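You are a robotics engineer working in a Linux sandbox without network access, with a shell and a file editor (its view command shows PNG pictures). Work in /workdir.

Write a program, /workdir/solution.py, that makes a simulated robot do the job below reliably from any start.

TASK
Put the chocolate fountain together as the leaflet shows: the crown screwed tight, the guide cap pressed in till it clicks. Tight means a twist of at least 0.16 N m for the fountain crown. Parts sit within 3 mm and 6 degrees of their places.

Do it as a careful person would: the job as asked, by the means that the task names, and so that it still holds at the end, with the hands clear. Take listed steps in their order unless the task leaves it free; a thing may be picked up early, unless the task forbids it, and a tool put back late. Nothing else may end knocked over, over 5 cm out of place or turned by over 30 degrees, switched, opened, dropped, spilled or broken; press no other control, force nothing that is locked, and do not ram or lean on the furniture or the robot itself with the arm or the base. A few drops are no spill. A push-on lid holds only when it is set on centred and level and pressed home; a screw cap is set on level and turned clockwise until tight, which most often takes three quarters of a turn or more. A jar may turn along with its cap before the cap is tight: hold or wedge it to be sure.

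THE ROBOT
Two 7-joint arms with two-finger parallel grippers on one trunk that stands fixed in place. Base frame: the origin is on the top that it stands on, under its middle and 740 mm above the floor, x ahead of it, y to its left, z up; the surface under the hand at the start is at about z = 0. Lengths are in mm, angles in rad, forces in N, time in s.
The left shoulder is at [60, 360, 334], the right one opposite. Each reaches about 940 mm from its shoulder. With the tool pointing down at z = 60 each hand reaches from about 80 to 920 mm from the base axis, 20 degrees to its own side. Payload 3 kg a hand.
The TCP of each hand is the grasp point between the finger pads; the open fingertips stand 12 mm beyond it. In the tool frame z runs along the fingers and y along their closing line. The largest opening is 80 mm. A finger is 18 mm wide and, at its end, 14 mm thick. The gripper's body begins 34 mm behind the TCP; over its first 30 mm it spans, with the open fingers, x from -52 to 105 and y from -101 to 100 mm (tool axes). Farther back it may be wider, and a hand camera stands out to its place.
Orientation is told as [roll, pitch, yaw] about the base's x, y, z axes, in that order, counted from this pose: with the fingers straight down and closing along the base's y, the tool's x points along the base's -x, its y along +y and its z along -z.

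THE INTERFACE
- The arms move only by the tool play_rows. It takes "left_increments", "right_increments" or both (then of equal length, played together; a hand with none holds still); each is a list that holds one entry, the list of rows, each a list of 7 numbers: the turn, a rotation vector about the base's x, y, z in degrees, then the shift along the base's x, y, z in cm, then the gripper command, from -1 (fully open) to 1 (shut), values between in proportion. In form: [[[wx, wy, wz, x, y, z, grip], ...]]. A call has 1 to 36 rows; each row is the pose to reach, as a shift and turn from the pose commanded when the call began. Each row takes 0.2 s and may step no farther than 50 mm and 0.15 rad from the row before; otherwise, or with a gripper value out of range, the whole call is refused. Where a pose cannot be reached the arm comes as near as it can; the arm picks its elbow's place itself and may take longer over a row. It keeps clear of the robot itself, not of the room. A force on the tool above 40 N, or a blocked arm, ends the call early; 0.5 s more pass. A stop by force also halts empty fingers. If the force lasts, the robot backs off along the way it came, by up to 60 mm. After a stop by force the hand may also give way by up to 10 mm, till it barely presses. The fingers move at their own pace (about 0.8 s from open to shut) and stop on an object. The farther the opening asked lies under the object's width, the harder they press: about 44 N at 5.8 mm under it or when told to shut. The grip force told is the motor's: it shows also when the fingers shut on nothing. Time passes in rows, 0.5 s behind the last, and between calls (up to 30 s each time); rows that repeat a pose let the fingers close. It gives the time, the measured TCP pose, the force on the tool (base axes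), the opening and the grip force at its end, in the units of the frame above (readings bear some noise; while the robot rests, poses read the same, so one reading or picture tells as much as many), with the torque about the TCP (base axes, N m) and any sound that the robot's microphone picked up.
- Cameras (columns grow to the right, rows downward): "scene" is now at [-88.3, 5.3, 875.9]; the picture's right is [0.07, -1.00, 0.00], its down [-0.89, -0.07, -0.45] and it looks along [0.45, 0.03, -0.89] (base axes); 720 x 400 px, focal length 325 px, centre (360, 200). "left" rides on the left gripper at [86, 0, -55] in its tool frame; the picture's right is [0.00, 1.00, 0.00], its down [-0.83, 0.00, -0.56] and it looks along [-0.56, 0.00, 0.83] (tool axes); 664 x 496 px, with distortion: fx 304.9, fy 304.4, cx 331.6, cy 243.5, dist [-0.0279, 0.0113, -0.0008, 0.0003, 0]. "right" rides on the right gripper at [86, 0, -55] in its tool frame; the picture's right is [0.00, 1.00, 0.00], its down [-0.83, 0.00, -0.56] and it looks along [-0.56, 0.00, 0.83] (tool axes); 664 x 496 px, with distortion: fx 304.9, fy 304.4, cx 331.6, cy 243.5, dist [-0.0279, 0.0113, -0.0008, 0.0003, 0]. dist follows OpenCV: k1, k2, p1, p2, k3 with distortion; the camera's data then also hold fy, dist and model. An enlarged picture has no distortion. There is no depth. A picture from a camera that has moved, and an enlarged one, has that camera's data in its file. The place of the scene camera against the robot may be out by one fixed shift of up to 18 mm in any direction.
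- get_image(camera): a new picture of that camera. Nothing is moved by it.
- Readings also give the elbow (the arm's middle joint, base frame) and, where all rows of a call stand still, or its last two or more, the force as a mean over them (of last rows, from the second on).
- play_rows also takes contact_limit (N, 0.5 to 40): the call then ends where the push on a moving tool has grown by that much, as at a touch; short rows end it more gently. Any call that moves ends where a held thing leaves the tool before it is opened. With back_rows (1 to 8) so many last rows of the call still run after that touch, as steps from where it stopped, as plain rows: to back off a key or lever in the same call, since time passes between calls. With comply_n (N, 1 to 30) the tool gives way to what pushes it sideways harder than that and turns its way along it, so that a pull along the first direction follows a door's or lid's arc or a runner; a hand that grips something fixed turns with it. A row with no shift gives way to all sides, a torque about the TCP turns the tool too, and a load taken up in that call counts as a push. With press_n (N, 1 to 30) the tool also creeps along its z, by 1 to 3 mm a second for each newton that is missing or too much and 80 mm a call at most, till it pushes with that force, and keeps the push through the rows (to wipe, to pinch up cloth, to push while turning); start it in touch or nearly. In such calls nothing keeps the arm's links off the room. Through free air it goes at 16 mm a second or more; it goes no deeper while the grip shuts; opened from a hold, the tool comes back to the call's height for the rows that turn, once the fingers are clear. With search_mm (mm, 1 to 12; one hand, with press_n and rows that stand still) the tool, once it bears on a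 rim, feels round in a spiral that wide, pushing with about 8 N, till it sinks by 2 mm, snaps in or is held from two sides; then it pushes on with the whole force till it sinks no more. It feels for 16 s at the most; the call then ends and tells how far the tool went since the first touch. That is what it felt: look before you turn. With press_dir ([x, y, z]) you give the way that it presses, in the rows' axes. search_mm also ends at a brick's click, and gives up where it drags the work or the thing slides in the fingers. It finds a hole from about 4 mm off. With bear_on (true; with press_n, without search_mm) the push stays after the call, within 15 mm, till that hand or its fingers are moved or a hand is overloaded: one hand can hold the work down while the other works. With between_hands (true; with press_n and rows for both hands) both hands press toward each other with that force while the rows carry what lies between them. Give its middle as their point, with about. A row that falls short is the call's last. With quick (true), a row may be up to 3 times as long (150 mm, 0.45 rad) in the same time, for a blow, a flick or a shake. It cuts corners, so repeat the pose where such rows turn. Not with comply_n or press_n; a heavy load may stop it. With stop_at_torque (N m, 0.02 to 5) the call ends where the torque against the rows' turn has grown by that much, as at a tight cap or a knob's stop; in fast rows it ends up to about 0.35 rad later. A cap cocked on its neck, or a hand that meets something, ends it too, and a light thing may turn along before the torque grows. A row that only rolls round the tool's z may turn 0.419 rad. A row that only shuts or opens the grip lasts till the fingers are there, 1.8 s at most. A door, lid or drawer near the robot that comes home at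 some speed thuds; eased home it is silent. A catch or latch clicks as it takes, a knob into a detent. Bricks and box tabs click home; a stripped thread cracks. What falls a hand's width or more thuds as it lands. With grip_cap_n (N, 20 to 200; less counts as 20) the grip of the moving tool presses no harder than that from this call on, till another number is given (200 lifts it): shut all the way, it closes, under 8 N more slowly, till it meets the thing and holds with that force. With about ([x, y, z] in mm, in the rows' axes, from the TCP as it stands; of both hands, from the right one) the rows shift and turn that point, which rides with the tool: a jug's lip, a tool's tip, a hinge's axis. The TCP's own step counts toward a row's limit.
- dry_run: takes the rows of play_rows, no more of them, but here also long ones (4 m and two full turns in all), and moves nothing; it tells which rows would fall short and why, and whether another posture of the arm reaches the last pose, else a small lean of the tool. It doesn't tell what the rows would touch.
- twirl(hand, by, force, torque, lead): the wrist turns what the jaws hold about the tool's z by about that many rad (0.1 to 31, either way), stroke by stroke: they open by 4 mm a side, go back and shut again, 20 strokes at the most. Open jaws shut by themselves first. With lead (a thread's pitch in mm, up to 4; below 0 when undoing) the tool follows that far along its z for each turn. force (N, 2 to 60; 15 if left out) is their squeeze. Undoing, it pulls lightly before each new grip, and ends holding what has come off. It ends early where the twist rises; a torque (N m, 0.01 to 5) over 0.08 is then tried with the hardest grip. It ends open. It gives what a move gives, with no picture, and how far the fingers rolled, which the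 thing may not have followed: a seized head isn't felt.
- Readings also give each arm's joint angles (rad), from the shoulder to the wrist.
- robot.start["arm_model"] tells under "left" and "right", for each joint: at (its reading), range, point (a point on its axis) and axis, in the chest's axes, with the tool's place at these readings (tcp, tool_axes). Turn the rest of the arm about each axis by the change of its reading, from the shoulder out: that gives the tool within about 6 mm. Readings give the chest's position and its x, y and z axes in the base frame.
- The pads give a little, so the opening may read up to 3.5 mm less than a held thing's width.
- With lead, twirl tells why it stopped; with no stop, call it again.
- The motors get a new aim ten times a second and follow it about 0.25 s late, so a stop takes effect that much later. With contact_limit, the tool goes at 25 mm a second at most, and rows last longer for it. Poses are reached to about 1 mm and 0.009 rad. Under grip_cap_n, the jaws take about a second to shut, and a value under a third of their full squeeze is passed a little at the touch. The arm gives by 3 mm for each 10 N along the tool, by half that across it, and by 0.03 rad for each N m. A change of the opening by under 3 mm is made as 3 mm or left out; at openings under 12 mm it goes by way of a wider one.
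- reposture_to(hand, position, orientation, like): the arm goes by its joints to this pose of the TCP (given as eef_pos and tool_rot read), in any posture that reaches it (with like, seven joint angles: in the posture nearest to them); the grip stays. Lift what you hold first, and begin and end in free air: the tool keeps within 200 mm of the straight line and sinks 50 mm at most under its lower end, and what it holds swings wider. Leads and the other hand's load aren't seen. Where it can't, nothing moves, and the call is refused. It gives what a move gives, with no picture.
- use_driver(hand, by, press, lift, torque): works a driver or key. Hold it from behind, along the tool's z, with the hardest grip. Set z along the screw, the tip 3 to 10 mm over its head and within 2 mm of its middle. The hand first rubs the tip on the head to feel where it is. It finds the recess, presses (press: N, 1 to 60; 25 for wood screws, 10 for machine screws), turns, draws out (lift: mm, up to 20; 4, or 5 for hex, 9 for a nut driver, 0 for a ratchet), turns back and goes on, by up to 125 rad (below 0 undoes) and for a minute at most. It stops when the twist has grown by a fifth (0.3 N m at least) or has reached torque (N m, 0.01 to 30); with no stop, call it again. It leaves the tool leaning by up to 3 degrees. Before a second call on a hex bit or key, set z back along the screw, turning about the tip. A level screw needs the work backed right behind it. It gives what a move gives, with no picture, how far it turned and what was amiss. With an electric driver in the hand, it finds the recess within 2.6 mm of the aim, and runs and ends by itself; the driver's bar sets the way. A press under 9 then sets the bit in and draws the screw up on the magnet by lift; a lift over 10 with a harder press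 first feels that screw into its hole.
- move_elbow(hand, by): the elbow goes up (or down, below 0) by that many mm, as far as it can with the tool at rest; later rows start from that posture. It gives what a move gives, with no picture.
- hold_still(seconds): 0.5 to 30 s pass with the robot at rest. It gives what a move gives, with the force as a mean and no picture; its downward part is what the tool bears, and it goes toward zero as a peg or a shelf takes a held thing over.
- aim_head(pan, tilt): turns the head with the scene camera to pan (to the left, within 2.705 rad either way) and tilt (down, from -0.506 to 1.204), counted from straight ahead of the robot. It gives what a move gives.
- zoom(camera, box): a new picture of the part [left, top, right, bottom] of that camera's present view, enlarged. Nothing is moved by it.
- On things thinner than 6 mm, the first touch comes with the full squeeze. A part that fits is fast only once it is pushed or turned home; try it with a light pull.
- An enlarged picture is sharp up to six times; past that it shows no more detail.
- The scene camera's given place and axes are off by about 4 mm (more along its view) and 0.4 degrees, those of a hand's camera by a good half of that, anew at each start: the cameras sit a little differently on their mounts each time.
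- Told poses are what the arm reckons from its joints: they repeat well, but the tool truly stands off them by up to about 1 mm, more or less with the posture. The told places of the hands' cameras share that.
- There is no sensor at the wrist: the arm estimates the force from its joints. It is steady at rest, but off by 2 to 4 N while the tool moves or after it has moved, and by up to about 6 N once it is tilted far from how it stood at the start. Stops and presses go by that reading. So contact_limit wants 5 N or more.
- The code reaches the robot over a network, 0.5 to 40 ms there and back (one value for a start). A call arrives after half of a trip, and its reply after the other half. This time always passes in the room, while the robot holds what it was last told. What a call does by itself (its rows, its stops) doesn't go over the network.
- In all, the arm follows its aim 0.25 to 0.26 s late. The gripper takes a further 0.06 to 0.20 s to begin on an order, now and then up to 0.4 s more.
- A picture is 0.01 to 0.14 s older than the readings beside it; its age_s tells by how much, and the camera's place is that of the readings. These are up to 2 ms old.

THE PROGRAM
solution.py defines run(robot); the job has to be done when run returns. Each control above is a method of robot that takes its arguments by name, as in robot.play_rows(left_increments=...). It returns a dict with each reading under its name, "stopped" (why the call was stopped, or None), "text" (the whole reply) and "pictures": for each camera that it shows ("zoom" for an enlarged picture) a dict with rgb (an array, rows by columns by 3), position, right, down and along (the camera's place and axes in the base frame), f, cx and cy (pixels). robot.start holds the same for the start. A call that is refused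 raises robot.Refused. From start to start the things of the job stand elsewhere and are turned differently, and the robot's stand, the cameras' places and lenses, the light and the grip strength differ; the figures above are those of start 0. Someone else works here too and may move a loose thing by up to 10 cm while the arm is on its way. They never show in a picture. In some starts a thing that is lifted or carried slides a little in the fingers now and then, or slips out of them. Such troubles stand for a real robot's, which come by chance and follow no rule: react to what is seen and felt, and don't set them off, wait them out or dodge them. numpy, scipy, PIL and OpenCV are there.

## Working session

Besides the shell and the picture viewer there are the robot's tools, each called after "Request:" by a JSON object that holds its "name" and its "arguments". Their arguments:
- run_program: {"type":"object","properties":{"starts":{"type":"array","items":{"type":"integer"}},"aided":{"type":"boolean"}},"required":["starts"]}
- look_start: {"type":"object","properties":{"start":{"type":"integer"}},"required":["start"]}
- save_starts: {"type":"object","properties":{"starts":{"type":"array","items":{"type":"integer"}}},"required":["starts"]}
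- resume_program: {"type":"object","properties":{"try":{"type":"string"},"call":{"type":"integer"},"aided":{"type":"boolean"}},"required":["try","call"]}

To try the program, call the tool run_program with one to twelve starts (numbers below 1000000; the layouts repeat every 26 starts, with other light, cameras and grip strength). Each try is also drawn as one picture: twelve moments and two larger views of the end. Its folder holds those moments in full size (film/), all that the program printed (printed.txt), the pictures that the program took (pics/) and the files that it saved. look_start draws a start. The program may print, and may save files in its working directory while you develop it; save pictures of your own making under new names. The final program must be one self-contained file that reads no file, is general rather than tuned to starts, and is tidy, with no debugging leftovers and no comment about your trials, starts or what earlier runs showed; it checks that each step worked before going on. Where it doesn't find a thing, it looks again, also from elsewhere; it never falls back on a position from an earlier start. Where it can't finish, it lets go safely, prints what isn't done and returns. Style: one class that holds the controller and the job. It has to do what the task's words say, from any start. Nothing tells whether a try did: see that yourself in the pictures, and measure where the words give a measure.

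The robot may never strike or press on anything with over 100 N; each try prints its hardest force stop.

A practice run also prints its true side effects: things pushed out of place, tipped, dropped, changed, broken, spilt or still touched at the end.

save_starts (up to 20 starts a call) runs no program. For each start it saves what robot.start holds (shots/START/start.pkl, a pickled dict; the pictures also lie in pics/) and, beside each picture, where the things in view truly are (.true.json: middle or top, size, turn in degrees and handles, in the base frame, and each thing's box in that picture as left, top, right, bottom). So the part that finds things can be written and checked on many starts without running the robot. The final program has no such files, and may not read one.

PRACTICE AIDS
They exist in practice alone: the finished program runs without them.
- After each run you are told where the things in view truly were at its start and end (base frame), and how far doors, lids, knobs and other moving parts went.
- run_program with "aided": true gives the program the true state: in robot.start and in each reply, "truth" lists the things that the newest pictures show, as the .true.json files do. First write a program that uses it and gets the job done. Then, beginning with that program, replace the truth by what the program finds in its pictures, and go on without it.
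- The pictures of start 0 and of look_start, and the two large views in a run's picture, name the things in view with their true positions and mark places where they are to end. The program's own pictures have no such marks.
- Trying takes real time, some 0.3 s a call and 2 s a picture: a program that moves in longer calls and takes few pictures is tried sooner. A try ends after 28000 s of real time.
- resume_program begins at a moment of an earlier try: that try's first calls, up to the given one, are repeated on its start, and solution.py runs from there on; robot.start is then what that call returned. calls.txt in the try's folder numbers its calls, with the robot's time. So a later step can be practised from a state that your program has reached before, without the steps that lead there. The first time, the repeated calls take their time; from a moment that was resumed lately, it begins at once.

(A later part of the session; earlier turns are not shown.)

```bash
cd /workdir; cat dev/debug.py dev/build.sh dev/resume.py; cat dev/vz.py; cat dev/sv.py; cat dev/lay2.py; nproc; free -g
```

```text
import time as _time, json as _json
_Base=FountainBuilder
_print=print; _LOG=open('log.txt','w')
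def print(*a):
    _print(*a,file=_LOG,flush=True)
    if str(a[0]).startswith(('Trying','Stopped','The f','END','While','COAX','!!')): _print(*a)
def _f(v,n=1): return '['+' '.join(('%.'+str(n)+'f')%x for x in v)+']'
class FountainBuilder(_Base):
    def __init__(s,robot):
        s.n=0; s.T={}; s.t0=_time.time(); s.views=[]; s.fits=[]
        _Base.__init__(s,robot)
    def call(s,name,**k):
        r=_Base.call(s,name,**k); s.n+=1
        if name=='play_rows' and r[s.arm.name+'_elbow'][2]<400: print('   LOW ELBOW #%d'%s.n,s.arm.name,r[s.arm.name+'_elbow'],r[s.arm.name+'_eef_pos'])
        if 'short' in r['text']: print('   SHORT #%d'%s.n,[l[:200] for l in r['text'].split('\n') if 'short' in l])
        if r['stopped'] and 'grew' not in r['stopped'] and 'as much as was asked' not in r['stopped'] or 'thud' in r['text']: print('!! #%d'%s.n,(r['stopped'] or 'thud')[:160])
        if r.get('truth'):
            s.lastT=r['truth']
        extra=[l for l in r['text'].split('\n') if l.startswith('heard')]
        if name=='play_rows' and (r['stopped'] or extra or ('press_n' in k and len(list(k.values())[0][0])>6)):
            h=s.arm.name; print('   #%d'%s.n,{a:b for a,b in k.items() if 'incr' not in a},'pos',r[h+'_eef_pos'],'F',r[h+'_force'],'T',r[h+'_wrist_torque'],'gap',r[h+'_finger_gap'],('touch' if 'as much as was asked' in (r['stopped'] or '') else (r['stopped'] or '')[:200]),extra)
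        return r
    def look(s,*a,**k):
        v=_Base.look(s,*a,**k); v.n=s.n; s.views.append(v); s.views=s.views[-4:]; return v
    def vs(s,tag,shape,where,height=None):
        key=shape.name.split()[-1] if 'tier' not in shape.name else shape.name
        if key=='fountain': key='base'; shape=BASE
        c=apply(where,Z*shape.height/2); out='%s #%d t%.0f %s %s tilt %.1f yaw %.1f m%s'%(tag,s.n,s.readings['time'],key,_f(where[:3,3]),np.degrees(angle(where[:3,2],Z)),np.degrees(heading(where[:3,0])),_f(_M[-1:],2))
        L=[t for t in getattr(s,'lastT',[]) if key in t['name']]
        if L:
            t=min(L,key=lambda t:np.linalg.norm(c-t['centre'])); out+='  ERR %s tilt %.1f'%(_f(c-t['centre']),t['tilt'])
            if shape is BASE: out+=' TOP %s'%[_f((apply(where,Z*(t['centre'][2]-12))-t['centre'])[:2]) for t in s.lastT if 'tube' in t['name'] and np.linalg.norm((c-t['centre'])[:2])<30]
            if shape.keyed: out+=' yaw %.1f'%wrap(np.degrees(heading(where[:3,0]))-t['yaw']-(180 if shape.flight else 0),360 if shape.flight else 90)
        print(out)
    def take_stock(s,views,places,enough):
        _Base.take_stock(s,views,places,enough)
        print('stock #%d'%s.n,' '.join('%s%s%s'%(t.shape.name.split()[0 if 'tier' in t.shape.name else -1][:4],_f(t.pose[:2,3],0) if t.pose is not None else '',('' if t.seen else '?')+('T%.0f'%np.degrees(angle(t.pose[:3,2],Z)) if t.pose is not None and t.pose[2,2]<0.998 else '')) for t in [s.fountain]+s.parts),'real %.0f'%(_time.time()-s.t0))
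    def inspect(s,thing,*a):
        try: _Base.inspect(s,thing,*a)
        finally: s.vs('inspect',thing.shape,thing.pose)
    def inspect_hold(s):
        before=s.hold
        try: _Base.inspect_hold(s)
        finally: s.vs('hold',s.held.shape,s.tool()@s.hold); print('    in hand',_f(s.hold[:3,3]),'was',_f(before[:3,3]),'axis',_f(np.degrees(s.hold[:2,2])),'gap',s.gap())
    def inspect_top(s):
        r=_Base.inspect_top(s); s.vs('top',s.fountain.shape,s.fountain.pose); return r
    def inspect_seat(s,part):
        try: _Base.inspect_seat(s,part)
        finally:
            s.vs('seat %.1f'%s.rise(part),part.shape,part.pose)
            y={t['name']:t['yaw'] for t in getattr(s,'lastT',[])}
            if 'fountain crown' in y and 'riser tube' in y and part.shape is CROWN: print('   crown rel yaw %.0f'%((y['fountain crown']-y['riser tube'])%360))
    def calibrate(s):
        _Base.calibrate(s); print('lens error',s.arm.name,_f(s.arm.lens_error,2))
    def plan_grasp(s,part,arms):
        h,t=_Base.plan_grasp(s,part,arms)
        if len(arms)==1: print('grasp',h.name,'roll %.1f'%roll_of(h,t),'lean %.2f'%angle(-t[:3,2],part.pose[:3,2]),'room %.0f'%s.room(h,t,part.width+18,part),'strain %.1f'%strain(h,t),'elbow',s.readings[h.name+'_elbow'],'q',_f(s.readings[h.name+'_joint angles'],1))
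        return h,t
    def wring(s,*a,**k):
        r=_Base.wring(s,*a,**k); print('   wring',_f(a),k,'->',_f(r)); return r
    def coax(s,part,goal):
        print('COAX at %.1f above goal'%(s.height_of(s.tool())-s.height_of(goal))); r=_Base.coax(s,part,goal); print('   left %.1f'%r); return r
    def release(s):
        print('release #%d at %.1f over seat'%(s.n,s.height_of(s.tool()@s.hold)-s.held.seat),'F',s.readings[s.arm.name+'_force']); _Base.release(s)
    def run(s):
        try: _Base.run(s)
        finally: print('END #%d t%.0f real %.0f'%(s.n,s.readings['time'],_time.time()-s.t0))
_M=[0]; _measure=measure
def measure(*a):
    r=_measure(*a); _M.append(r.match); return r
#!/bin/bash
cd /workdir
cat src/a_geometry.py src/b_shapes.py src/c_parts.py src/d_vision.py src/e_job.py > solution.py
for f in "$@"; do cat dev/$f.py >> solution.py; done
python3 -c "import ast;ast.parse(open('solution.py').read())" && wc -l solution.py

import pickle as _p
class Resumed(FountainBuilder):
    def __init__(s,robot,arm,fountain,nparts,lens_error,mount=None):
        s.robot,s.readings,s.lens=robot,dict(robot.start),{}
        s.n=0; s.T={}; s.t0=_time.time(); s.views=[]; s.fits=[]
        s.arms=[Record(name=n,side=d,opening=80,lens_error=np.array(lens_error[n]),shoulder=np.array([60,360*d,334.])) for n,d in(('left',1),('right',-1))]
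        for s.arm in s.arms: s.learn_lens(s.arm.name,s.call('get_image',camera=s.arm.name),s.tool())
        s.arm=s.arms[arm=='right']
        s.fountain=Record(shape=BASE,pose=fountain,seen=True)
        s.parts=[Record(shape=shape,pose=None,seen=False,grip=grip,width=width,seat=seat,play=play) for shape,grip,width,seat,play in STEPS]
        for _ in range(nparts):
            p=s.parts.pop(0); s.fountain.shape=stacked(s.fountain.shape,p.shape,p.seat)
        s.column=[(MAST,pose())]+[(PEDESTAL,pose(a.shoulder*(1,1,0))) for a in s.arms]
        s.fixtures,s.board,s.held,s.hold=[],pose((505,-30,12),Z*np.pi/2),None,None
    def tr(s,tag,names=('crown','tube','small')):
        r=s.call('zoom',camera=s.arm.name,box=[100,150,564,496]); h=s.arm.name
        T={n:t for t in r.get('truth',[]) for n in names if n in t['name']}
        rel=' rel %.0f'%((T['crown']['yaw']-T['tube']['yaw'])%360) if 'crown' in T and 'tube' in T else ''
        print('%s #%d'%(tag,s.n),_f(s.readings[h+'_eef_pos']),'F',_f(s.readings[h+'_force']),'T',_f(s.readings[h+'_wrist_torque'],2),'gap',s.gap(),' '.join('%s%s y%.0f t%.0f'%(n[:2],_f(t['centre'],0),t['yaw'],t['tilt']) for n,t in T.items())+rel)
import json,glob,sys,time
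exec(open('/workdir/src/a_geometry.py').read()+open('/workdir/src/b_shapes.py').read()+open('/workdir/src/c_parts.py').read()+open('/workdir/src/d_vision.py').read())
def load(path):
    path=path[:-4] if path.endswith('.png') else path
    j=json.load(open(path+'.json')); rgb=cv2.imread(path+'.png')[:,:,::-1]
    return Record(rgb=np.float32(rgb),eye=np.array(j['position']),axes=np.column_stack([j['right'],j['down'],j['along']]),focal=j['f'],centre=np.array([j['cx'],j['cy']])-0.5,solids=[],known=[],fields={},blurred={},path=path)
def truth(s):
    T={}
    for f in glob.glob(f'/workdir/shots/{s%26}/pics/*.true.json'):
        j=json.load(open(f)); L=j if isinstance(j,list) else j['things']
        for t in L: T[(t['name'],tuple(t['centre']))]=t
    return list(T.values())
NAMES={'base':BASE,'coupling':COUPLING,'auger':AUGER,'tube':TUBE,'large':LARGE,'middle':MIDDLE,'small':SMALL,'spacer':SPACER,'crown':CROWN,'cap':CAP}
def draw(view,items,gamma=0.8,scale=1,n=300):
    im=np.ascontiguousarray((255*(view.rgb[:,:,::-1]/255)**gamma).astype(np.uint8))
    if scale!=1: im=cv2.resize(im,None,fx=scale,fy=scale,interpolation=cv2.INTER_CUBIC)
    for shape,where in items:
        o=outline(view,shape,where,n)
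        for p,r in zip(o.pixels,o.rim): cv2.circle(im,tuple(int(x) for x in np.round(((p+0.5)*scale-0.5)*16)),12,(0,255,0) if r else (255,0,255),-1,cv2.LINE_AA,4)
    return im
def sheet(ims,cols,out='/workdir/tmp/s.png',scale=1):
    h=max(i.shape[0] for i in ims); w=max(i.shape[1] for i in ims)
    ims=[np.pad(i,((0,h-i.shape[0]),(0,w-i.shape[1]),(0,0))) for i in ims]
    while len(ims)%cols: ims.append(ims[0]*0)
    im=np.vstack([np.hstack(ims[r:r+cols]) for r in range(0,len(ims),cols)])
    cv2.imwrite(out,cv2.resize(im,None,fx=scale,fy=scale,interpolation=cv2.INTER_AREA) if scale!=1 else im)
def pic(run,call,err=None):
    d='/workdir/runs/'+run; calls=[int(l.split()[0]) for l in open(d+'/calls.txt') if l.split()[-1]=='zoom']
    F=sorted(glob.glob(d+'/pics/*zoom.png'),key=lambda f:int(f.split('/')[-1].split('_')[0])); v=load(F[calls.index(call)])
    if err is not None: v.eye-=v.axes@np.linalg.inv(np.array([[0,1,0],[-0.83,0,-0.56],[-0.56,0,0.83]]).T)@err
    return v
STACK=[BASE]
for _s in STEPS: STACK.append(stacked(STACK[-1],_s[0],_s[3]))
# offline survey on saved scene zooms: sv.py run_dir...
exec(open('/workdir/dev/vz.py').read()+open('/workdir/src/e_job.py').read())
import pickle,re
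LOG=[]
_search=search
def search(views,shape,*a,**k):
    f=_search(views,shape,*a,**k); LOG.append((shape.name,f)); return f
class Off(FountainBuilder):
    def park(s): pass
    def call(s,*a,**k): return s.robot.start
    def look(s,*a): return load(s.files.pop(0))
for d in sys.argv[1:]:
    n=int(re.findall(r'start(\d+)',d)[0]); b=Off(Record(start=pickle.load(open(f'/workdir/shots/{n%26}/start.pkl','rb'))))
    b.files=sorted(glob.glob(d+'/pics/*zoom.png'))[:4]; t=time.time(); LOG.clear(); b.survey(); T=truth(n)
    out=[]
    for name,f in LOG[2:]:
        L=[t for t in T if name in t['name'] and t['size'][0]<200]; c=f.pose[:2,3]
        e=min(np.linalg.norm(c-t['centre'][:2]) for t in L)
        out.append('%s q%.2f m%.2f%s'%(name.split()[0 if 'tier' in name else -1][:4],f.quality,f.match,'' if e<25 else ' WRONG(%d,%d)'%tuple(c)))
    print(n,'%.0fs'%(time.time()-t),' | '.join(out))
import json,pickle,numpy as np
ab={'fountain base':'base','drive coupling':'coup','white auger':'aug','riser tube':'tube','large tier':'L','middle tier':'M','small tier':'S','black spacer':'sp','fountain crown':'crown','guide cap':'cap','fountain board':'BOARD','fountain leaflet':'leaf'}
for s in range(26):
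    T={}
    for c in ['scene','left','right']:
        for t in json.load(open(f'shots/{s}/pics/000_{c}.true.json'))['things']:
            T[(t['name'],tuple(t['centre']))]=t
    print(s,' '.join('%s(%d,%d%s%s)'%(ab.get(t['name'],t['name']),t['centre'][0],t['centre'][1],',y%d'%t['yaw'] if ab.get(t['name']) in('BOARD','leaf') else '',',TILT%d'%t['tilt'] if t['tilt'] else ('' if t['foot_top_z'][0]==12 or ab.get(t['name']) in('BOARD','leaf') else ',Z%d'%t['foot_top_z'][0])) for t in T.values()))
2
               total        used        free      shared  buff/cache   available
Mem:               3           0           3           0           0           3
Swap:              0           0           0
```

```bash
cd /workdir; cat runs/030_start66/log.txt | cut -c1-260; echo; cat runs/030_start66/printed.txt | cut -c1-300; ls runs/030_start66
```

```text
stock #8 base[396 -16] coup[349 -130]T4 auge[212 -116] tube[67 -169] larg[605 313] spac[284 -338] midd[470 149] spac[197 -351] smal[593 -40] crow[635 127] cap[575 77] real 99
inspect #10 t33 base [399.1 -18.7 12.4] tilt 0.0 yaw 45.0 m[0.96]  ERR [-0.9 -0.7 0.4] tilt 0.0 TOP [] yaw -0.0
inspect #12 t38 base [400.1 -17.4 12.3] tilt 0.0 yaw 45.6 m[0.95]  ERR [0.1 0.6 0.3] tilt 0.0 TOP [] yaw 0.6
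inspect #14 t43 base [398.5 -16.3 12.3] tilt 0.0 yaw 44.5 m[0.94]  ERR [-1.5 1.7 0.3] tilt 0.0 TOP [] yaw -0.5
lens error right [-0.22 -1.18 -0.32]
stock #16 base[399 -18] coup[350 -130] auge[212 -116] tube[67 -169] larg[605 313] spac[284 -338] midd[469 145] spac[197 -351] smal[590 -41] crow[635 127] cap[573 75] real 228
inspect #18 t52 base [398.9 -17.4 12.3] tilt 0.0 yaw 45.2 m[0.96]  ERR [-1.1 0.6 0.3] tilt 0.0 TOP [] yaw 0.2
stock #20 base[399 -17] coup[350 -130]? auge[214 -116] tube[67 -169] larg[605 313] spac[284 -338] midd[469 145] spac[197 -351] smal[590 -41] crow[635 127] cap[573 75] real 254
inspect #23 t69 base [400.7 -16.0 14.1] tilt 0.0 yaw 45.5 m[0.96]  ERR [0.7 2.0 2.1] tilt 0.0 TOP [] yaw 0.5
inspect #25 t74 base [400.0 -18.4 13.9] tilt 0.0 yaw 45.7 m[0.93]  ERR [-0.0 -0.4 1.9] tilt 0.0 TOP [] yaw 0.7
inspect #27 t79 base [397.3 -17.3 13.7] tilt 0.0 yaw 45.2 m[0.92]  ERR [-2.7 0.7 1.7] tilt 0.0 TOP [] yaw 0.2
lens error left [-1.68 0.82 -1.91]
stock #33 base[399 -17] coup[350 -130]? auge[215 -116] tube[74 -170] larg[603 309] spac[289 -337] midd[471 146] spac[203 -351] smal[593 -39] crow[635 125] cap[576 74] real 389
stock #39 base[399 -17] coup[350 -130]? auge[214 -116] tube[73 -170] larg[603 307] spac[287 -336] midd[470 144] spac[201 -351] smal[594 -40] crow[633 123] cap[572 71] real 445
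Trying again: the drive coupling can't be found.
stock #43 base[399 -17] coup[350 -130]? auge[213 -117] tube[73 -170] larg[603 307] spac[286 -339] midd[470 144] spac[199 -353] smal[594 -40] crow[633 123] cap[572 71] real 478
stock #49 base[399 -17] coup[350 -130]? auge[215 -117] tube[73 -170] larg[603 309] spac[289 -338] midd[471 146] spac[203 -353] smal[592 -38] crow[635 125] cap[576 74] real 521
stock #55 base[399 -17] coup[350 -130]? auge[214 -116] tube[72 -171] larg[603 307] spac[287 -337] midd[471 144] spac[201 -351] smal[595 -39] crow[633 123] cap[572 71] real 574
Trying again: the drive coupling can't be found.
stock #59 base[399 -17] coup[350 -130]? auge[212 -117] tube[72 -171] larg[603 307] spac[286 -338] midd[471 144] spac[198 -353] smal[595 -39] crow[633 123] cap[572 71] real 601
stock #65 base[399 -17] coup[350 -130]? auge[215 -117] tube[73 -170] larg[603 309] spac[289 -339] midd[471 146] spac[203 -353] smal[592 -38] crow[635 125] cap[576 73] real 641
stock #71 base[399 -17] coup[350 -130]? auge[214 -116] tube[72 -170] larg[603 307] spac[287 -337] midd[470 144] spac[201 -351] smal[594 -39] crow[633 123] cap[572 70] real 699
Trying again: the drive coupling can't be found.
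stock #75 base[399 -17] coup[350 -130]? auge[213 -117] tube[72 -170] larg[603 307] spac[286 -339] midd[470 144] spac[198 -353] smal[594 -39] crow[633 123] cap[572 70] real 731
stock #81 base[399 -17] coup[350 -130]? auge[215 -116] tube[73 -170] larg[603 309] spac[289 -338] midd[471 146] spac[203 -353] smal[592 -38] crow[635 125] cap[577 73] real 775
stock #87 base[399 -17] coup[350 -130]? auge[214 -116] tube[72 -171] larg[602 308] spac[287 -337] midd[470 144] spac[201 -351] smal[594 -38] crow[633 123] cap[572 71] real 836
Trying again: the drive coupling can't be found.
stock #91 base[399 -17] coup[350 -130]? auge[212 -117] tube[72 -171] larg[602 308] spac[286 -338] midd[470 144] spac[198 -353] smal[594 -38] crow[633 123] cap[572 71] real 868
stock #97 base[399 -17] coup[350 -130]? auge[215 -116] tube[73 -170] larg[603 309] spac[289 -338] midd[471 146] spac[203 -353] smal[592 -38] crow[638 123] cap[576 73] real 914
stock #103 base[399 -17] coup[350 -130]? auge[214 -116] tube[72 -171] larg[603 307] spac[287 -337] midd[471 144] spac[201 -351] smal[595 -39] crow[633 123] cap[572 70] real 980
Trying again: the drive coupling can't be found.
stock #107 base[399 -17] coup[350 -130]? auge[213 -117] tube[72 -171] larg[603 307] spac[286 -338] midd[471 144] spac[199 -353] smal[595 -39] crow[633 123] cap[572 70] real 1021
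stock #113 base[399 -17] coup[350 -130]? auge[215 -116] tube[73 -170] larg[604 309] spac[289 -338] midd[471 145] spac[203 -353] smal[592 -38] crow[635 124] cap[577 73] real 1071
stock #119 base[399 -17] coup[350 -130]? auge[214 -116] tube[72 -171] larg[603 308] spac[287 -337] midd[471 144] spac[201 -351] smal[595 -38] crow[633 123] cap[572 70] real 1138
Stopped: the drive coupling can't be found. Not done: drive coupling, auger, riser tube, large tier, spacer, middle tier, spacer, small tier, crown, guide cap
END #122 t296 real 1184

Trying again: the drive coupling can't be found.
Trying again: the drive coupling can't be found.
Trying again: the drive coupling can't be found.
Trying again: the drive coupling can't be found.
Trying again: the drive coupling can't be found.
Stopped: the drive coupling can't be found. Not done: drive coupling, auger, riser tube, large tier, spacer, middle tier, spacer, small tier, crown, guide cap
END #122 t296 real 1184
calls.txt
film.png
log.txt
printed.txt
solution.py
```

```bash
cd /workdir; cat runs/030_start52/log.txt | cut -c1-230
```

```text
stock #8 base[452 -26] coup[568 72] auge[554 -212] tube[684 -191] larg[143 165] spac[488 -196] midd[289 45] spac[682 -365]T31 smal[412 152] crow[310 210] cap[270 262] real 107
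inspect #11 t40 base [440.6 -26.5 13.8] tilt 0.0 yaw 45.0 m[0.92]  ERR [-0.4 2.5 1.8] tilt 0.0 TOP [] yaw 0.0
inspect #13 t45 base [438.6 -28.8 13.8] tilt 0.0 yaw 44.7 m[0.93]  ERR [-2.4 0.2 1.8] tilt 0.0 TOP [] yaw -0.3
inspect #15 t50 base [441.2 -31.1 13.7] tilt 0.0 yaw 41.9 m[0.88]  ERR [0.2 -2.1 1.7] tilt 0.0 TOP [] yaw -3.1
lens error right [0.38 2.23 -1.77]
stock #17 base[441 -29] coup[568 72]? auge[540 -212] tube[684 -191] larg[143 165] spac[474 -197] midd[278 43] spac[682 -365]T31 smal[401 148] crow[310 210] cap[270 262] real 261
inspect #19 t61 base [440.9 -28.6 12.1] tilt 0.0 yaw 45.7 m[0.89]  ERR [-0.1 0.4 0.1] tilt 0.0 TOP [] yaw 0.7
stock #21 base[441 -29] coup[568 72]? auge[540 -212] tube[684 -191] larg[143 165] spac[474 -197] midd[278 43] spac[682 -365]T31 smal[401 148] crow[310 210] cap[270 262] real 300
stock #27 base[441 -29] coup[568 72]? auge[539 -212] tube[670 -192] larg[135 163] spac[474 -197] midd[278 43] spac[664 -363]T32 smal[403 150] crow[300 206] cap[260 260] real 351
stock #33 base[441 -29] coup[553 69] auge[538 -212] tube[669 -192] larg[135 162] spac[470 -196] midd[278 42] spac[662 -363]T32 smal[400 150] crow[299 204] cap[258 257] real 407
inspect #36 t111 base [439.4 -28.0 11.7] tilt 0.0 yaw 44.9 m[0.92]  ERR [-1.6 1.0 -0.3] tilt 0.0 TOP [] yaw -0.1
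inspect #38 t116 base [440.2 -27.3 11.8] tilt 0.0 yaw 45.4 m[0.91]  ERR [-0.8 1.7 -0.2] tilt 0.0 TOP [] yaw 0.4
inspect #40 t121 base [440.9 -28.0 11.8] tilt 0.0 yaw 45.6 m[0.89]  ERR [-0.1 1.0 -0.2] tilt 0.0 TOP [] yaw 0.6
lens error left [0.73 -0.01 0.22]
inspect #42 t126 coupling [552.3 68.9 12.0] tilt 0.0 yaw 34.9 m[0.89]  ERR [-0.7 0.9 -6.0] tilt 0.0 yaw -0.1
grasp left roll -0.6 lean 0.00 room 16 strain 0.0 elbow [282.1, 313.0, 568.9] q [0.1 0.5 0.3 2.1 -0.3 0.5 -1.2]
top #48 t136 base [439.8 -27.9 12.0] tilt 0.0 yaw 44.7 m[0.85]  ERR [-1.2 1.1 -0.0] tilt 0.0 TOP [] yaw -0.3
hold #49 t136 coupling [400.5 -21.9 123.3] tilt 0.5 yaw 45.6 m[0.89]  ERR [-0.5 1.1 -5.7] tilt 0.0 yaw -0.4
    in hand [-0.3 -0.6 14.7] was [0.1 0.0 14.9] axis [-0.0 -0.7] gap 20.9
release #52 at -0.2 over seat F [0.6, -0.7, 4.6]
seat -0.4 #57 t146 coupling [439.2 -27.9 83.6] tilt 0.2 yaw 26.1 m[0.75]  ERR [-1.8 1.1 -6.4] tilt 0.0 yaw -19.9
stock #59 foun[440 -28] auge[539 -212] tube[670 -193] larg[135 162] spac[473 -196] midd[278 42] spac[664 -365]T32 smal[400 150] crow[299 204] cap[258 257] real 622
inspect #62 t153 auger [539.0 -212.3 11.6] tilt 0.0 yaw -48.0 m[0.94]  ERR [-0.0 0.7 -0.4] tilt 0.0 yaw -3.0
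grasp left roll 0.8 lean 0.00 room 31 strain 0.0 elbow [273.0, 170.9, 495.1] q [0.6 0.8 0.4 1.3 -0.3 1.1 0.1]
top #68 t165 base [440.2 -27.7 12.0] tilt 0.0 yaw 45.8 m[0.86]  ERR [-0.8 1.3 -0.0] tilt 0.0 TOP [] yaw 0.8
hold #70 t165 auger [473.6 -14.0 122.6] tilt 0.8 yaw -63.6 m[0.91]  ERR [-1.0 0.1 -0.4] tilt 0.0 yaw -2.6
    in hand [-0.3 -0.5 101.0] was [-0.3 0.0 100.9] axis [-0.9 0.0] gap 21.8
release #73 at -0.4 over seat F [-0.4, 0.0, 5.1]
seat -1.0 #79 t175 auger [440.4 -27.7 97.0] tilt 0.5 yaw -45.6 m[0.94]  ERR [-0.5 -0.3 -1.0] tilt 0.0 yaw -3.6
stock #82 foun[440 -28] tube[670 -192] larg[135 162] spac[473 -196] midd[278 42] spac[665 -364]T32 smal[400 150] crow[299 204] cap[258 257] real 791
inspect #84 t189 tube [669.8 -193.0 11.5] tilt 0.0 yaw 0.0 m[0.88]  ERR [-0.2 -0.0 -0.5] tilt 0.0
grasp right roll 0.8 lean 0.00 room 136 strain 0.0 elbow [266.1, -360.0, 588.1] q [-0.2 0.4 0.5 1.9 -0.3 0.9 0.1]
top #90 t199 base [441.2 -28.0 12.0] tilt 0.0 yaw -42.3 m[0.93]  ERR [0.2 1.0 0.0] tilt 0.0 TOP [] yaw 2.7
hold #91 t199 tube [478.7 -63.6 239.9] tilt 0.2 yaw 29.5 m[0.89]  ERR [-0.2 0.2 -0.1] tilt 0.0
    in hand [-0.2 0.5 127.4] was [-0.2 0.0 127.9] axis [-0.0 -0.2] gap 29.6
   #95 {'contact_limit': 7} pos [441.7, -28.0, 199.4] F [-0.1, 0.0, 1.9] T [-0.03, -0.07, -0.04] gap 29.6 touch []
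release #95 at 0.0 over seat F [-0.1, 0.0, 1.9]
seat -0.1 #100 t215 tube [441.2 -28.5 71.9] tilt 0.1 yaw 29.4 m[0.85]  ERR [0.3 0.3 -0.1] tilt 0.0
stock #102 foun[441 -28] larg[135 162] spac[473 -196] midd[278 43] spac[665 -364]T32 smal[400 150] crow[300 206] cap[262 262] real 948
inspect #104 t222 large tier [135.2 162.0 11.9] tilt 0.0 yaw 0.0 m[0.86]  ERR [0.2 0.0 -0.6] tilt 0.0
grasp right roll 0.3 lean 0.00 room 52 strain 0.0 elbow [205.9, -195.9, 576.3] q [0.6 0.5 0.8 2.3 -0.7 0.6 -0.1]
top #110 t233 base [441.3 -28.9 12.0] tilt 0.0 yaw -42.1 m[0.94]  ERR [0.3 0.1 0.0] tilt 0.0 TOP ['[0.3 0.1]'] yaw 2.9
hold #111 t233 large tier [520.2 -61.0 240.5] tilt 0.3 yaw -42.3 m[0.87]  ERR [0.2 -0.1 0.0] tilt 0.0
    in hand [0.7 0.2 34.6] was [0.7 0.1 35.0] axis [0.2 -0.1] gap 35.5
release #115 at 63.6 over seat F [-0.8, 0.3, -0.6]
seat 0.2 #120 t244 large tier [440.2 -28.2 99.2] tilt 0.2 yaw -42.2 m[0.91]  ERR [0.3 -0.3 0.7] tilt 0.0
stock #122 foun[441 -29] spac[475 -196] midd[278 43] spac[668 -364]T32 smal[400 150] crow[300 206] cap[262 262] real 1130
inspect #124 t252 spacer [473.2 -197.0 11.8] tilt 0.0 yaw 0.0 m[0.90]  ERR [0.2 -0.0 -0.2] tilt 0.0
grasp right roll -0.6 lean 0.00 room 21 strain 0.0 elbow [232.9, -372.2, 610.9] q [-0.4 0.3 0.6 2.5 -0.6 0.4 -1.0]
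top #130 t260 base [441.0 -28.4 12.0] tilt 0.0 yaw -45.2 m[0.90]  ERR [0.0 0.6 0.0] tilt 0.0 TOP ['[0.0 0.6]'] yaw -0.2
hold #131 t260 spacer [400.3 -51.1 239.9] tilt 0.3 yaw 17.7 m[0.96]  ERR [0.3 -0.1 -0.1] tilt 0.0
    in hand [-0.3 -0.2 18.9] was [-0.1 0.1 19.1] axis [-0.1 -0.6] gap 36.5
release #135 at 44.0 over seat F [0.1, -0.3, -0.2]
seat 0.0 #140 t271 spacer [441.4 -27.9 134.0] tilt 0.2 yaw 18.0 m[0.89]  ERR [0.4 0.0 0.0] tilt 0.0
stock #142 foun[441 -28] midd[278 43] spac[668 -364]T32 smal[404 153] crow[300 207] cap[261 265] real 1281
inspect #144 t278 middle tier [278.3 42.3 12.3] tilt 0.0 yaw 0.0 m[0.86]  ERR [0.3 0.3 -0.2] tilt 0.0
grasp right roll -0.2 lean 0.00 room 28 strain 0.0 elbow [9.0, -170.9, 594.8] q [-0.9 -0.5 2.1 2.5 0.8 0.6 -1.5]
top #150 t287 base [440.8 -28.8 12.0] tilt 0.0 yaw -47.9 m[0.90]  ERR [-0.2 0.2 0.0] tilt 0.0 TOP ['[-0.2 0.2]'] yaw -2.9
hold #151 t287 middle tier [367.3 -41.3 240.1] tilt 0.2 yaw -15.2 m[0.83]  ERR [0.4 -0.3 -0.4] tilt 0.0
    in hand [-0.3 0.0 35.3] was [-0.1 0.1 35.2] axis [0.0 -0.3] gap 34.8
release #155 at 24.1 over seat F [0.1, -1.3, -0.1]
seat 2.1 #160 t299 middle tier [441.1 -28.3 139.1] tilt 0.8 yaw -15.0 m[0.87]  ERR [-0.2 0.6 -0.4] tilt 1.0
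stock #162 foun[441 -29] spac[665 -363]T32 smal[404 153] crow[300 207] cap[261 265] real 1452
inspect #164 t306 spacer [662.6 -363.1 9.8] tilt 31.6 yaw 4.5 m[0.96]  ERR [-0.7 0.2 0.4] tilt 32.0
grasp right roll 1.5 lean 0.00 room 25 strain 0.2 elbow [296.0, -201.0, 493.8] q [-2.3 -0.9 2.3 1.9 0.9 0.8 0.1]
top #170 t316 base [440.6 -28.9 12.0] tilt 0.0 yaw -49.1 m[0.78]  ERR [-0.4 0.1 0.0] tilt 0.0 TOP ['[-0.4 0.1]'] yaw -4.1
hold #171 t316 spacer [464.7 -69.5 240.3] tilt 0.1 yaw 72.0 m[0.84]  ERR [-0.3 -0.5 -0.7] tilt 0.0
    in hand [-0.2 0.1 18.9] was [-0.3 -0.0 19.0] axis [0.3 0.0] gap 37.2
release #175 at 6.4 over seat F [-1.2, -0.4, 0.3]
seat 1.9 #180 t327 spacer [440.8 -28.1 173.9] tilt 1.0 yaw 72.0 m[0.90]  ERR [0.6 -0.1 -0.1] tilt 1.0
stock #182 foun[441 -29] smal[403 151] crow[299 206] cap[259 262] real 1574
inspect #184 t333 small tier [402.6 150.9 7.5] tilt 0.7 yaw 0.0 m[0.15]  ERR [64.6 59.7 -5.0] tilt 0.0
Trying again: the small tier is not where it was.
stock #188 foun[441 -29] smal[335 89] crow[298 205] cap[254 259] real 1621
inspect #191 t358 small tier [334.3 89.6 12.2] tilt 0.0 yaw 0.0 m[0.84]  ERR [-0.7 0.6 -0.3] tilt 0.0
grasp left roll 0.8 lean 0.00 room 27 strain 0.0 elbow [145.9, 294.0, 642.0] q [0.4 0.1 0.4 2.8 -0.1 0.3 0.0]
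top #197 t368 base [440.1 -28.2 12.0] tilt 0.0 yaw -48.8 m[0.59]  ERR [-0.9 0.8 0.0] tilt 0.0 TOP ['[-0.9 0.8]'] yaw -3.8
hold #198 t368 small tier [489.8 11.3 239.9] tilt 0.2 yaw -4.2 m[0.81]  ERR [-1.2 0.3 -0.6] tilt 0.0
    in hand [-0.3 0.2 32.2] was [-0.3 0.1 32.2] axis [0.0 -0.3] gap 35.1
   #201 {'contact_limit': 7} pos [440.1, -28.5, 211.2] F [0.2, -1.1, 2.6] T [0.09, -0.11, -0.01] gap 35.0 touch []
   #202 {'contact_limit': 7} pos [440.0, -28.3, 211.2] F [1.5, -1.1, 1.7] T [0.16, -0.11, 0.0] gap 35.0 touch []
release #202 at 4.0 over seat F [1.5, -1.1, 1.7]
seat 4.0 #207 t380 small tier [439.7 -27.8 179.0] tilt 0.1 yaw -4.2 m[0.77]  ERR [-1.3 1.2 -0.5] tilt 0.0
   #214 {'press_n': 9} pos [441.0, -28.4, 206.1] F [1.2, -0.3, 9.7] T [0.06, 0.01, -0.08] gap 44.9  []
   wring [182.0 44.0 9.0] {} -> [182.1 4.9]
   #220 {'press_n': 9} pos [440.4, -28.5, 205.9] F [-1.6, -1.1, 7.2] T [-0.02, -0.02, 0.07] gap 44.9  []
   wring [182.1 44.0 9.0] {} -> [181.9 4.9]
seat 4.2 #224 t408 small tier [440.2 -27.4 179.2] tilt 0.7 yaw -4.2 m[0.74]  ERR [-0.9 1.9 -0.3] tilt 1.0
   #231 {'press_n': 9} pos [440.5, -29.0, 202.0] F [-1.2, 1.0, 7.9] T [-0.06, -0.02, -0.02] gap 44.7  []
   wring [182.2 44.0 9.0] {} -> [178.0 4.9]
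   #237 {'press_n': 9} pos [440.7, -29.0, 201.8] F [0.4, 0.1, 9.8] T [0.04, 0.14, -0.12] gap 44.9  []
   wring [178.0 44.0 9.0] {} -> [177.8 4.9]
seat 0.4 #241 t438 small tier [440.5 -27.7 175.4] tilt 0.2 yaw -4.2 m[0.76]  ERR [-0.5 1.4 0.9] tilt 0.0
stock #245 foun[440 -28] crow[300 206] cap[260 262] real 2170
!! #246 stopped in row 6 (left hand): the arm was blocked (arm near the other arm); the commanded pose is now the measured one
   #246 {} pos [287.8, 181.9, 180.0] F [-0.2, -0.8, -1.1] T [0.11, -0.18, -0.12] gap 68.0 stopped in row 6 (left hand): the arm was blocked (arm near the other arm); the commanded pose is now the measured one []
Trying again: the right hand did not get there (stopped in row 6 (left hand): the arm was blocked (arm near the other arm); the commanded pose is now the measured one).
stock #250 foun[440 -28] crow[300 206] cap[260 262] real 2189
inspect #252 t463 crown [300.0 204.8 12.1] tilt 0.0 yaw -0.0 m[0.89]  ERR [0.0 -0.2 0.1] tilt 0.0
grasp right roll 0.6 lean 0.00 room 26 strain 0.0 elbow [1.9, -86.1, 502.0] q [-1.1 -0.9 2.2 1.9 0.9 0.9 -0.7]
top #258 t474 base [440.9 -28.8 12.0] tilt 0.0 yaw -49.3 m[0.84]  ERR [-0.1 0.2 0.0] tilt 0.0 TOP ['[-0.1 0.2]'] yaw -4.3
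hold #259 t474 crown [485.5 -55.7 239.2] tilt 0.3 yaw -18.8 m[0.89]  ERR [0.4 0.3 -0.8] tilt 0.0
    in hand [0.3 -0.3 24.2] was [0.3 0.0 23.6] axis [0.1 0.1] gap 48.6
   #261 {'contact_limit': 7} pos [441.4, -28.2, 240.4] F [-0.3, -0.8, 1.2] T [0.04, -0.08, -0.03] gap 48.6 touch []
   #262 {'contact_limit': 7} pos [441.4, -28.0, 240.0] F [0.6, 0.0, 0.5] T [-0.07, 0.05, -0.05] gap 48.6 touch []
release #262 at 4.8 over seat F [0.6, 0.0, 0.5]
seat 6.0 #267 t483 crown [441.1 -28.8 217.0] tilt 0.1 yaw -18.8 m[0.92]  ERR [0.1 0.2 -0.0] tilt 0.0
   crown rel yaw 141
   #273 {'press_n': 8} pos [441.6, -28.6, 253.6] F [1.6, -1.5, 8.6] T [-0.06, 0.08, -0.14] gap 35.8  []
   wring [231.0 36.0 8.0] {} -> [229.6 4.9]
   #279 {'press_n': 8} pos [441.6, -28.6, 252.2] F [-1.4, 0.2, 6.3] T [-0.24, 0.25, -0.08] gap 36.1  []
   wring [229.6 36.0 8.0] {} -> [228.2 4.9]
   #285 {'press_n': 8} pos [441.1, -28.4, 250.4] F [-1.4, -1.1, 7.2] T [0.09, 0.08, -0.04] gap 36.3  []
   wring [228.2 36.0 8.0] {} -> [226.4 4.9]
   #292 {'press_n': 30} pos [440.7, -29.1, 249.0] F [1.5, -1.8, 29.1] T [-0.36, 0.55, 0.15] gap 36.5  []
   wring [226.4 36.0 30.0] {} -> [225.0 4.9]
   #299 {'press_n': 30, 'stop_at_torque': 0.256} pos [440.8, -29.0, 249.0] F [0.4, -1.3, 2.8] T [0.0, 0.1, -0.13] gap 35.9 stopped in row 3 (right hand): the torque grew by the amount asked; the commanded pose is now the measured 
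   wring [225.0 36.0 30.0] {'stop_at_torque': 0.256} -> [225.0 0.7]
seat -0.4 #303 t544 crown [441.1 -28.5 210.6] tilt 0.1 yaw -18.8 m[0.89]  ERR [0.2 0.5 -0.4] tilt 0.0
   crown rel yaw 126
stock #305 foun[441 -29] cap[259 261] real 2957
inspect #307 t551 cap [260.2 257.6 11.6] tilt 0.0 yaw -0.0 m[0.93]  ERR [0.2 0.6 -0.9] tilt 0.0
grasp right roll 0.2 lean 0.00 room 32 strain 0.0 elbow [201.9, -135.1, 523.9] q [0.9 0.7 0.4 1.8 -0.4 0.7 -0.4]
top #313 t560 base [441.4 -29.2 12.0] tilt 0.0 yaw -49.3 m[0.87]  ERR [0.4 -0.2 0.0] tilt 0.0 TOP ['[0.4 -0.2]'] yaw -4.3
hold #314 t560 cap [482.4 -40.7 249.1] tilt 0.1 yaw -34.2 m[0.77]  ERR [0.4 0.2 -0.4] tilt 0.0
    in hand [-0.0 -0.2 31.8] was [-0.4 -0.2 31.7] axis [0.2 0.2] gap 16.8
   #318 {'contact_limit': 7} pos [441.8, -29.2, 255.6] F [0.5, -1.2, 1.7] T [0.19, 0.06, 0.04] gap 16.8 touch []
release #319 at 0.5 over seat F [0.9, -2.4, 7.2]
seat 0.7 #324 t571 cap [441.6 -29.0 223.9] tilt 0.1 yaw -34.2 m[0.77]  ERR [-0.4 0.0 -0.6] tilt 0.0
   #327 {'contact_limit': 7} pos [441.5, -28.5, 265.2] F [0.8, -1.6, 1.2] T [0.15, 0.1, -0.11] gap 0.0 touch []
   #328 {'contact_limit': 7} pos [441.6, -28.9, 265.2] F [0.3, -1.6, 1.6] T [0.14, 0.08, -0.15] gap 0.0 touch []
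   #330 {'press_n': 30} pos [442.7, -27.7, 263.8] F [-3.4, -4.9, 30.0] T [-0.03, 0.19, -0.19] gap 0.0  ['heard: snap']
seat -0.5 #333 t583 cap [441.6 -28.7 222.7] tilt 0.0 yaw -34.2 m[0.86]  ERR [0.6 0.3 0.2] tilt 0.0
The fountain is together: the crown is tight and the cap has clicked.
END #334 t588 real 3224
```

```bash
cd /workdir; for s in 46 69 61; do echo == $s; grep -n -B3 -A7 "left the tool" runs/030_start$s/log.txt | grep -v "^[0-9]*-   #" | cut -c1-250; done; for s in 46 69 61; do grep -h '!!' runs/030_start$s/log.txt | cut -c1-20; done
```

```text
== 46
67-stock #163 foun[495 -30] midd[431 135] spac[599 -330] smal[608 161] crow[511 226] cap[574 299] real 1404
68-inspect #165 t322 middle tier [430.1 135.2 12.0] tilt 0.0 yaw 0.0 m[0.84]  ERR [0.1 0.2 -0.5] tilt 0.0
69-grasp right roll 0.5 lean 0.00 room 24 strain 0.0 elbow [268.0, -223.1, 544.9] q [0.4 0.6 0.5 1.9 -0.5 0.7 -0.0]
70:!! #170 stopped in row 5 (right hand): the held thing left the tool; the commanded pose is now the measured one
71:   #170 {} pos [430.1, 135.4, 262.9] F [0.3, -1.4, -0.9] T [0.08, 0.18, -0.31] gap 0.0 stopped in row 5 (right hand): the held thing left the tool; the commanded pose is now the measured one []
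72-Trying again: the middle tier slipped out.
73-stock #174 foun[495 -30] midd[430 135] spac[599 -330] smal[608 161] crow[509 226] cap[574 299] real 1473
74-inspect #176 t340 middle tier [430.2 134.0 12.0] tilt 0.0 yaw 0.0 m[0.86]  ERR [0.2 -0.0 -0.5] tilt 0.0
75-grasp right roll 0.4 lean 0.00 room 23 strain 0.0 elbow [285.1, -237.1, 537.1] q [0.3 0.7 0.7 1.9 -0.6 0.7 -1.3]
76-top #182 t352 base [494.8 -30.2 12.0] tilt 0.0 yaw -59.0 m[0.90]  ERR [-0.2 -0.2 0.0] tilt 0.0 TOP ['[-0.2 -0.2]'] yaw 31.0
77-hold #183 t352 middle tier [558.8 -68.4 239.8] tilt 0.2 yaw -13.6 m[0.89]  ERR [-0.3 -0.4 0.3] tilt 0.0
78-    in hand [-0.2 0.4 35.4] was [-0.3 -0.1 35.4] axis [0.1 0.2] gap 34.5
== 69
129-stock #322 foun[489 -17] cap[492 187] real 3050
130-inspect #324 t585 cap [489.2 187.4 11.8] tilt 0.0 yaw 0.0 m[0.94]  ERR [-0.8 -0.6 -0.7] tilt 0.0
131-grasp left roll 0.6 lean 0.00 room 30 strain 0.0 elbow [220.0, 317.1, 615.0] q [0.2 0.3 0.2 2.5 -0.2 0.4 -0.1]
132:!! #328 stopped in row 5 (left hand): the held thing left the tool; the commanded pose is now the measured one
133:   #328 {} pos [488.8, 187.1, 74.0] F [0.2, -2.4, 0.4] T [0.4, -0.16, -0.13] gap 0.0 stopped in row 5 (left hand): the held thing left the tool; the commanded pose is now the measured one []
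134-Trying again: the guide cap slipped out.
135-stock #332 foun[489 -17] cap[489 187] real 3120
136-inspect #334 t603 cap [487.7 187.2 11.4] tilt 0.0 yaw 0.0 m[0.96]  ERR [-1.3 -0.8 -1.1] tilt 0.0
137-grasp left roll -0.9 lean 0.00 room 65 strain 0.0 elbow [208.0, 308.0, 620.8] q [0.3 0.2 0.1 2.5 -0.1 0.4 -1.6]
138-top #340 t611 base [489.6 -16.8 12.0] tilt 0.0 yaw -85.6 m[0.82]  ERR [-0.4 0.2 -0.0] tilt 0.0 TOP ['[-1.4 0.2]'] yaw 5.4
139-hold #341 t611 cap [454.8 9.4 250.1] tilt 0.9 yaw -10.2 m[0.87]  ERR [-1.4 -0.7 -0.4] tilt 1.0
140-    in hand [-0.1 -0.5 32.0] was [-0.1 0.2 32.1] axis [-0.6 -0.7] gap 16.8
== 61
62-stock #157 foun[436 -46] spac[492 -424]T32 smal[406 118] crow[544 249] cap[545 315] real 1475
63-inspect #159 t304 spacer [489.9 -424.2 9.6] tilt 31.7 yaw -0.1 m[0.99]  ERR [-0.1 -0.4 0.1] tilt 32.0
64-grasp right roll 2.1 lean 0.00 room 24 strain 0.7 elbow [214.1, -406.0, 619.0] q [-0.4 0.3 0.2 2.6 -0.2 0.3 0.4]
65:!! #164 stopped in row 18 (right hand): the held thing left the tool; the commanded pose is now the measured one
66:   #164 {} pos [457.7, -87.6, 259.8] F [0.9, -2.0, -0.5] T [-0.02, 0.28, -0.21] gap 0.0 stopped in row 18 (right hand): the held thing left the tool; the commanded pose is now the measured one []
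67-Trying again: the spacer slipped out.
68-stock #168 foun[436 -46] spac[513 -194] smal[407 118] crow[544 249] cap[545 315] real 1563
69-inspect #170 t328 spacer [512.4 -192.9 11.6] tilt 0.0 yaw -0.0 m[0.96]  ERR [0.4 0.1 -0.4] tilt 180.0
70-grasp right roll -0.9 lean 0.00 room 33 strain 0.0 elbow [236.0, -332.1, 608.0] q [0.0 0.3 0.3 2.4 -0.2 0.4 -1.5]
71-top #176 t337 base [437.9 -46.6 12.0] tilt 0.0 yaw -96.0 m[0.73]  ERR [0.9 0.4 -0.0] tilt 0.0 TOP ['[0.9 0.4]'] yaw -10.0
72-hold #177 t337 spacer [398.0 -73.7 240.0] tilt 0.2 yaw 8.8 m[0.96]  ERR [0.0 0.4 0.0] tilt 180.0
73-    in hand [-0.6 0.0 18.8] was [-0.5 0.0 18.7] axis [-0.1 -0.1] gap 37.3
--
96-stock #241 foun[436 -46] crow[544 249] cap[546 315] real 2238
97-inspect #243 t451 crown [543.4 249.9 11.6] tilt 0.0 yaw 0.0 m[0.90]  ERR [-1.6 -0.1 -0.4] tilt 0.0
98-grasp left roll 0.1 lean 0.00 room 25 strain 0.0 elbow [205.9, 215.2, 588.0] q [-2.1 -0.5 2.4 2.4 0.7 0.5 -1.1]
99:!! #248 stopped in row 7 (left hand): the held thing left the tool; the commanded pose is now the measured one
100:   #248 {} pos [532.8, 79.1, 183.6] F [0.4, -0.7, 0.1] T [-0.13, 0.01, 0.01] gap 0.0 stopped in row 7 (left hand): the held thing left the tool; the commanded pose is now the measured one []
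101-Trying again: the crown slipped out.
102-stock #252 foun[436 -46] crow[544 130] cap[546 315] real 2304
103-inspect #254 t469 crown [544.6 130.4 11.5] tilt 0.0 yaw 0.0 m[0.87]  ERR [-1.4 -0.6 -0.5] tilt 0.0
104-grasp left roll -0.9 lean 0.00 room 58 strain 0.0 elbow [194.0, 186.1, 575.9] q [-2.0 -0.5 2.5 2.2 0.6 0.6 -2.1]
105-top #260 t479 base [435.9 -47.1 12.0] tilt 0.0 yaw -90.5 m[0.82]  ERR [-1.1 -0.1 -0.0] tilt 0.0 TOP ['[-1.1 -0.1]'] yaw -4.5
106-hold #261 t479 crown [466.1 -89.3 239.7] tilt 0.3 yaw -22.0 m[0.87]  ERR [-0.9 -0.2 -0.3] tilt 0.0
107-    in hand [-0.3 -0.2 23.4] was [0.3 -0.0 23.3] axis [-0.1 -0.2] gap 47.5
!! #170 stopped in r
!! #328 stopped in r
!! #164 stopped in r
!! #248 stopped in r
```

```bash
cd /workdir; grep -h "in hand" runs/030_start*/log.txt | awk '{gsub(/[\[\]]/,""); d=sqrt(($3-$7)^2+($5-$9)^2); if (d>1.0 || $11>1.5 || $11<-1.5|| $12>1.5|| $12<-1.5) print}' ; grep -h -A0 "wring \[22[0-9].[0-9] 36.0 30\|crown rel\|snap\|COAX\|Trying\|LOW\|SHORT" runs/030_start{46,57,61,67,69,71}/log.txt | cut -c1-170; sed -n 1,30p runs/030_start61/calls.txt
```

```text
    in hand 8.2 -0.6 15.7 was 7.9 -0.1 15.4 axis -27.5 0.4 gap 20.5
    in hand -0.0 -0.0 16.4 was 0.0 -0.0 15.3 axis 0.0 -0.0 gap 20.2
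    in hand 2.0 0.8 101.0 was 0.7 0.0 100.8 axis -1.2 0.0 gap 22.0
    in hand 1.2 0.8 35.1 was 0.1 0.1 35.0 axis -0.1 -0.1 gap 35.5
    in hand 1.3 -0.1 100.0 was 0.4 -0.2 101.2 axis -0.5 -0.6 gap 22.1
    in hand -0.8 -0.8 33.3 was 0.2 0.1 32.1 axis 0.3 0.0 gap 16.8
    in hand 1.2 0.5 100.9 was 0.2 0.5 101.2 axis -0.4 -0.1 gap 21.6
    in hand -7.4 -0.5 16.4 was -8.9 -0.0 16.1 axis 27.6 -0.2 gap 20.3
    in hand 1.0 -0.3 100.7 was -0.1 -0.5 101.0 axis -0.6 -0.2 gap 21.8
    in hand 4.8 0.0 20.1 was 4.9 0.0 19.4 axis -15.0 -0.2 gap 37.1
    in hand -0.3 0.8 23.6 was -0.0 -0.0 23.3 axis -0.2 -3.7 gap 47.2
Trying again: no hand can get at the drive coupling.
--
   LOW ELBOW #49 left [369.8, 273.0, 391.1] [609.1, -58.5, 29.2]
   LOW ELBOW #50 left [369.8, 273.0, 391.1] [609.2, -58.5, 29.4]
--
Trying again: the middle tier slipped out.
--
   crown rel yaw 259
--
   wring [227.0 36.0 30.0] {} -> [225.9 4.9]
--
   wring [225.9 36.0 30.0] {'stop_at_torque': 0.256} -> [214.5 4.9]
--
   crown rel yaw 258
--
   #348 {'press_n': 18} pos [496.4, -29.1, 264.3] F [-2.3, 0.8, 17.1] T [0.05, 0.02, 0.03] gap 0.0  ['heard: snap']
--
   crown rel yaw 221
--
   wring [226.6 36.0 30.0] {} -> [224.9 4.9]
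--
   wring [224.9 36.0 30.0] {'stop_at_torque': 0.256} -> [225.1 0.5]
--
   crown rel yaw 221
--
   #297 {'press_n': 18} pos [501.1, -16.1, 263.9] F [-3.0, 3.6, 19.2] T [-0.05, 0.1, 0.01] gap 0.0  ['heard: snap']
--
Trying again: the spacer slipped out.
--
Trying again: the crown slipped out.
--
   crown rel yaw 221
--
   wring [227.6 36.0 30.0] {} -> [226.1 4.9]
--
   wring [226.1 36.0 30.0] {'stop_at_torque': 0.256} -> [225.0 4.2]
--
   wring [225.0 36.0 30.0] {'stop_at_torque': 0.256} -> [225.1 0.0]
--
   crown rel yaw 224
--
   #333 {'press_n': 30} pos [436.0, -48.5, 263.9] F [-0.1, 2.4, 28.3] T [0.34, 0.22, -0.06] gap 0.0  ['heard: snap']
--
Trying again: the fountain's top can't be made out.
--
   crown rel yaw 80
--
   wring [226.9 36.0 30.0] {} -> [225.3 4.9]
--
   wring [225.3 36.0 30.0] {'stop_at_torque': 0.256} -> [225.4 0.6]
--
   crown rel yaw 92
--
   #337 {'press_n': 18} pos [663.6, -264.9, 260.3] F [-0.1, -1.1, 18.3] T [0.21, 0.16, 0.16] gap 0.0  ['heard: snap']
--
   crown rel yaw 218
--
   wring [227.2 36.0 30.0] {} -> [225.3 4.9]
--
   wring [225.3 36.0 30.0] {'stop_at_torque': 0.256} -> [224.8 4.9]
--
   wring [224.8 36.0 30.0] {'stop_at_torque': 0.256} -> [224.5 0.4]
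--
   crown rel yaw 218
--
Trying again: the guide cap slipped out.
--
   #355 {'press_n': 18} pos [490.4, -17.6, 263.5] F [-3.3, 0.9, 19.8] T [0.47, -0.19, -0.01] gap 0.0  ['heard: snap']
--
   LOW ELBOW #129 left [233.9, 87.1, 377.0] [363.9, -357.5, 54.3]
   LOW ELBOW #130 left [232.0, 83.9, 364.0] [363.6, -357.3, 32.2]
   LOW ELBOW #131 left [230.0, 82.1, 362.1] [363.6, -357.2, 32.0]
   LOW ELBOW #132 left [231.9, 86.0, 381.1] [363.8, -357.4, 61.9]
--
Trying again: the middle tier is not where it was.
--
   crown rel yaw 115
--
   wring [227.7 36.0 30.0] {} -> [226.2 4.9]
--
   wring [226.2 36.0 30.0] {'stop_at_torque': 0.256} -> [214.7 4.9]
--
   crown rel yaw 115
--
   #317 {'press_n': 18} pos [630.0, 120.8, 264.0] F [-2.3, 1.8, 16.9] T [-0.02, 0.08, 0.06] gap 0.0  ['heard: snap']
1 3.0 s play_rows
2 7.4 s play_rows
3 8.5 s aim_head
4 8.6 s get_image
5 8.6 s zoom
6 14.4 s zoom
7 14.4 s zoom
8 14.4 s zoom
9 38.8 s play_rows
10 38.8 s zoom
11 43.9 s play_rows
12 44.0 s zoom
13 49.0 s play_rows
14 49.0 s zoom
15 55.4 s play_rows
16 55.4 s zoom
17 59.2 s play_rows
18 59.3 s zoom
19 64.3 s play_rows
20 64.3 s zoom
21 71.1 s play_rows
22 71.1 s zoom
23 73.7 s play_rows
24 73.8 s zoom
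25 78.3 s play_rows
26 83.7 s play_rows
27 83.7 s zoom
28 88.7 s play_rows
29 88.7 s zoom
30 93.8 s play_rows
```

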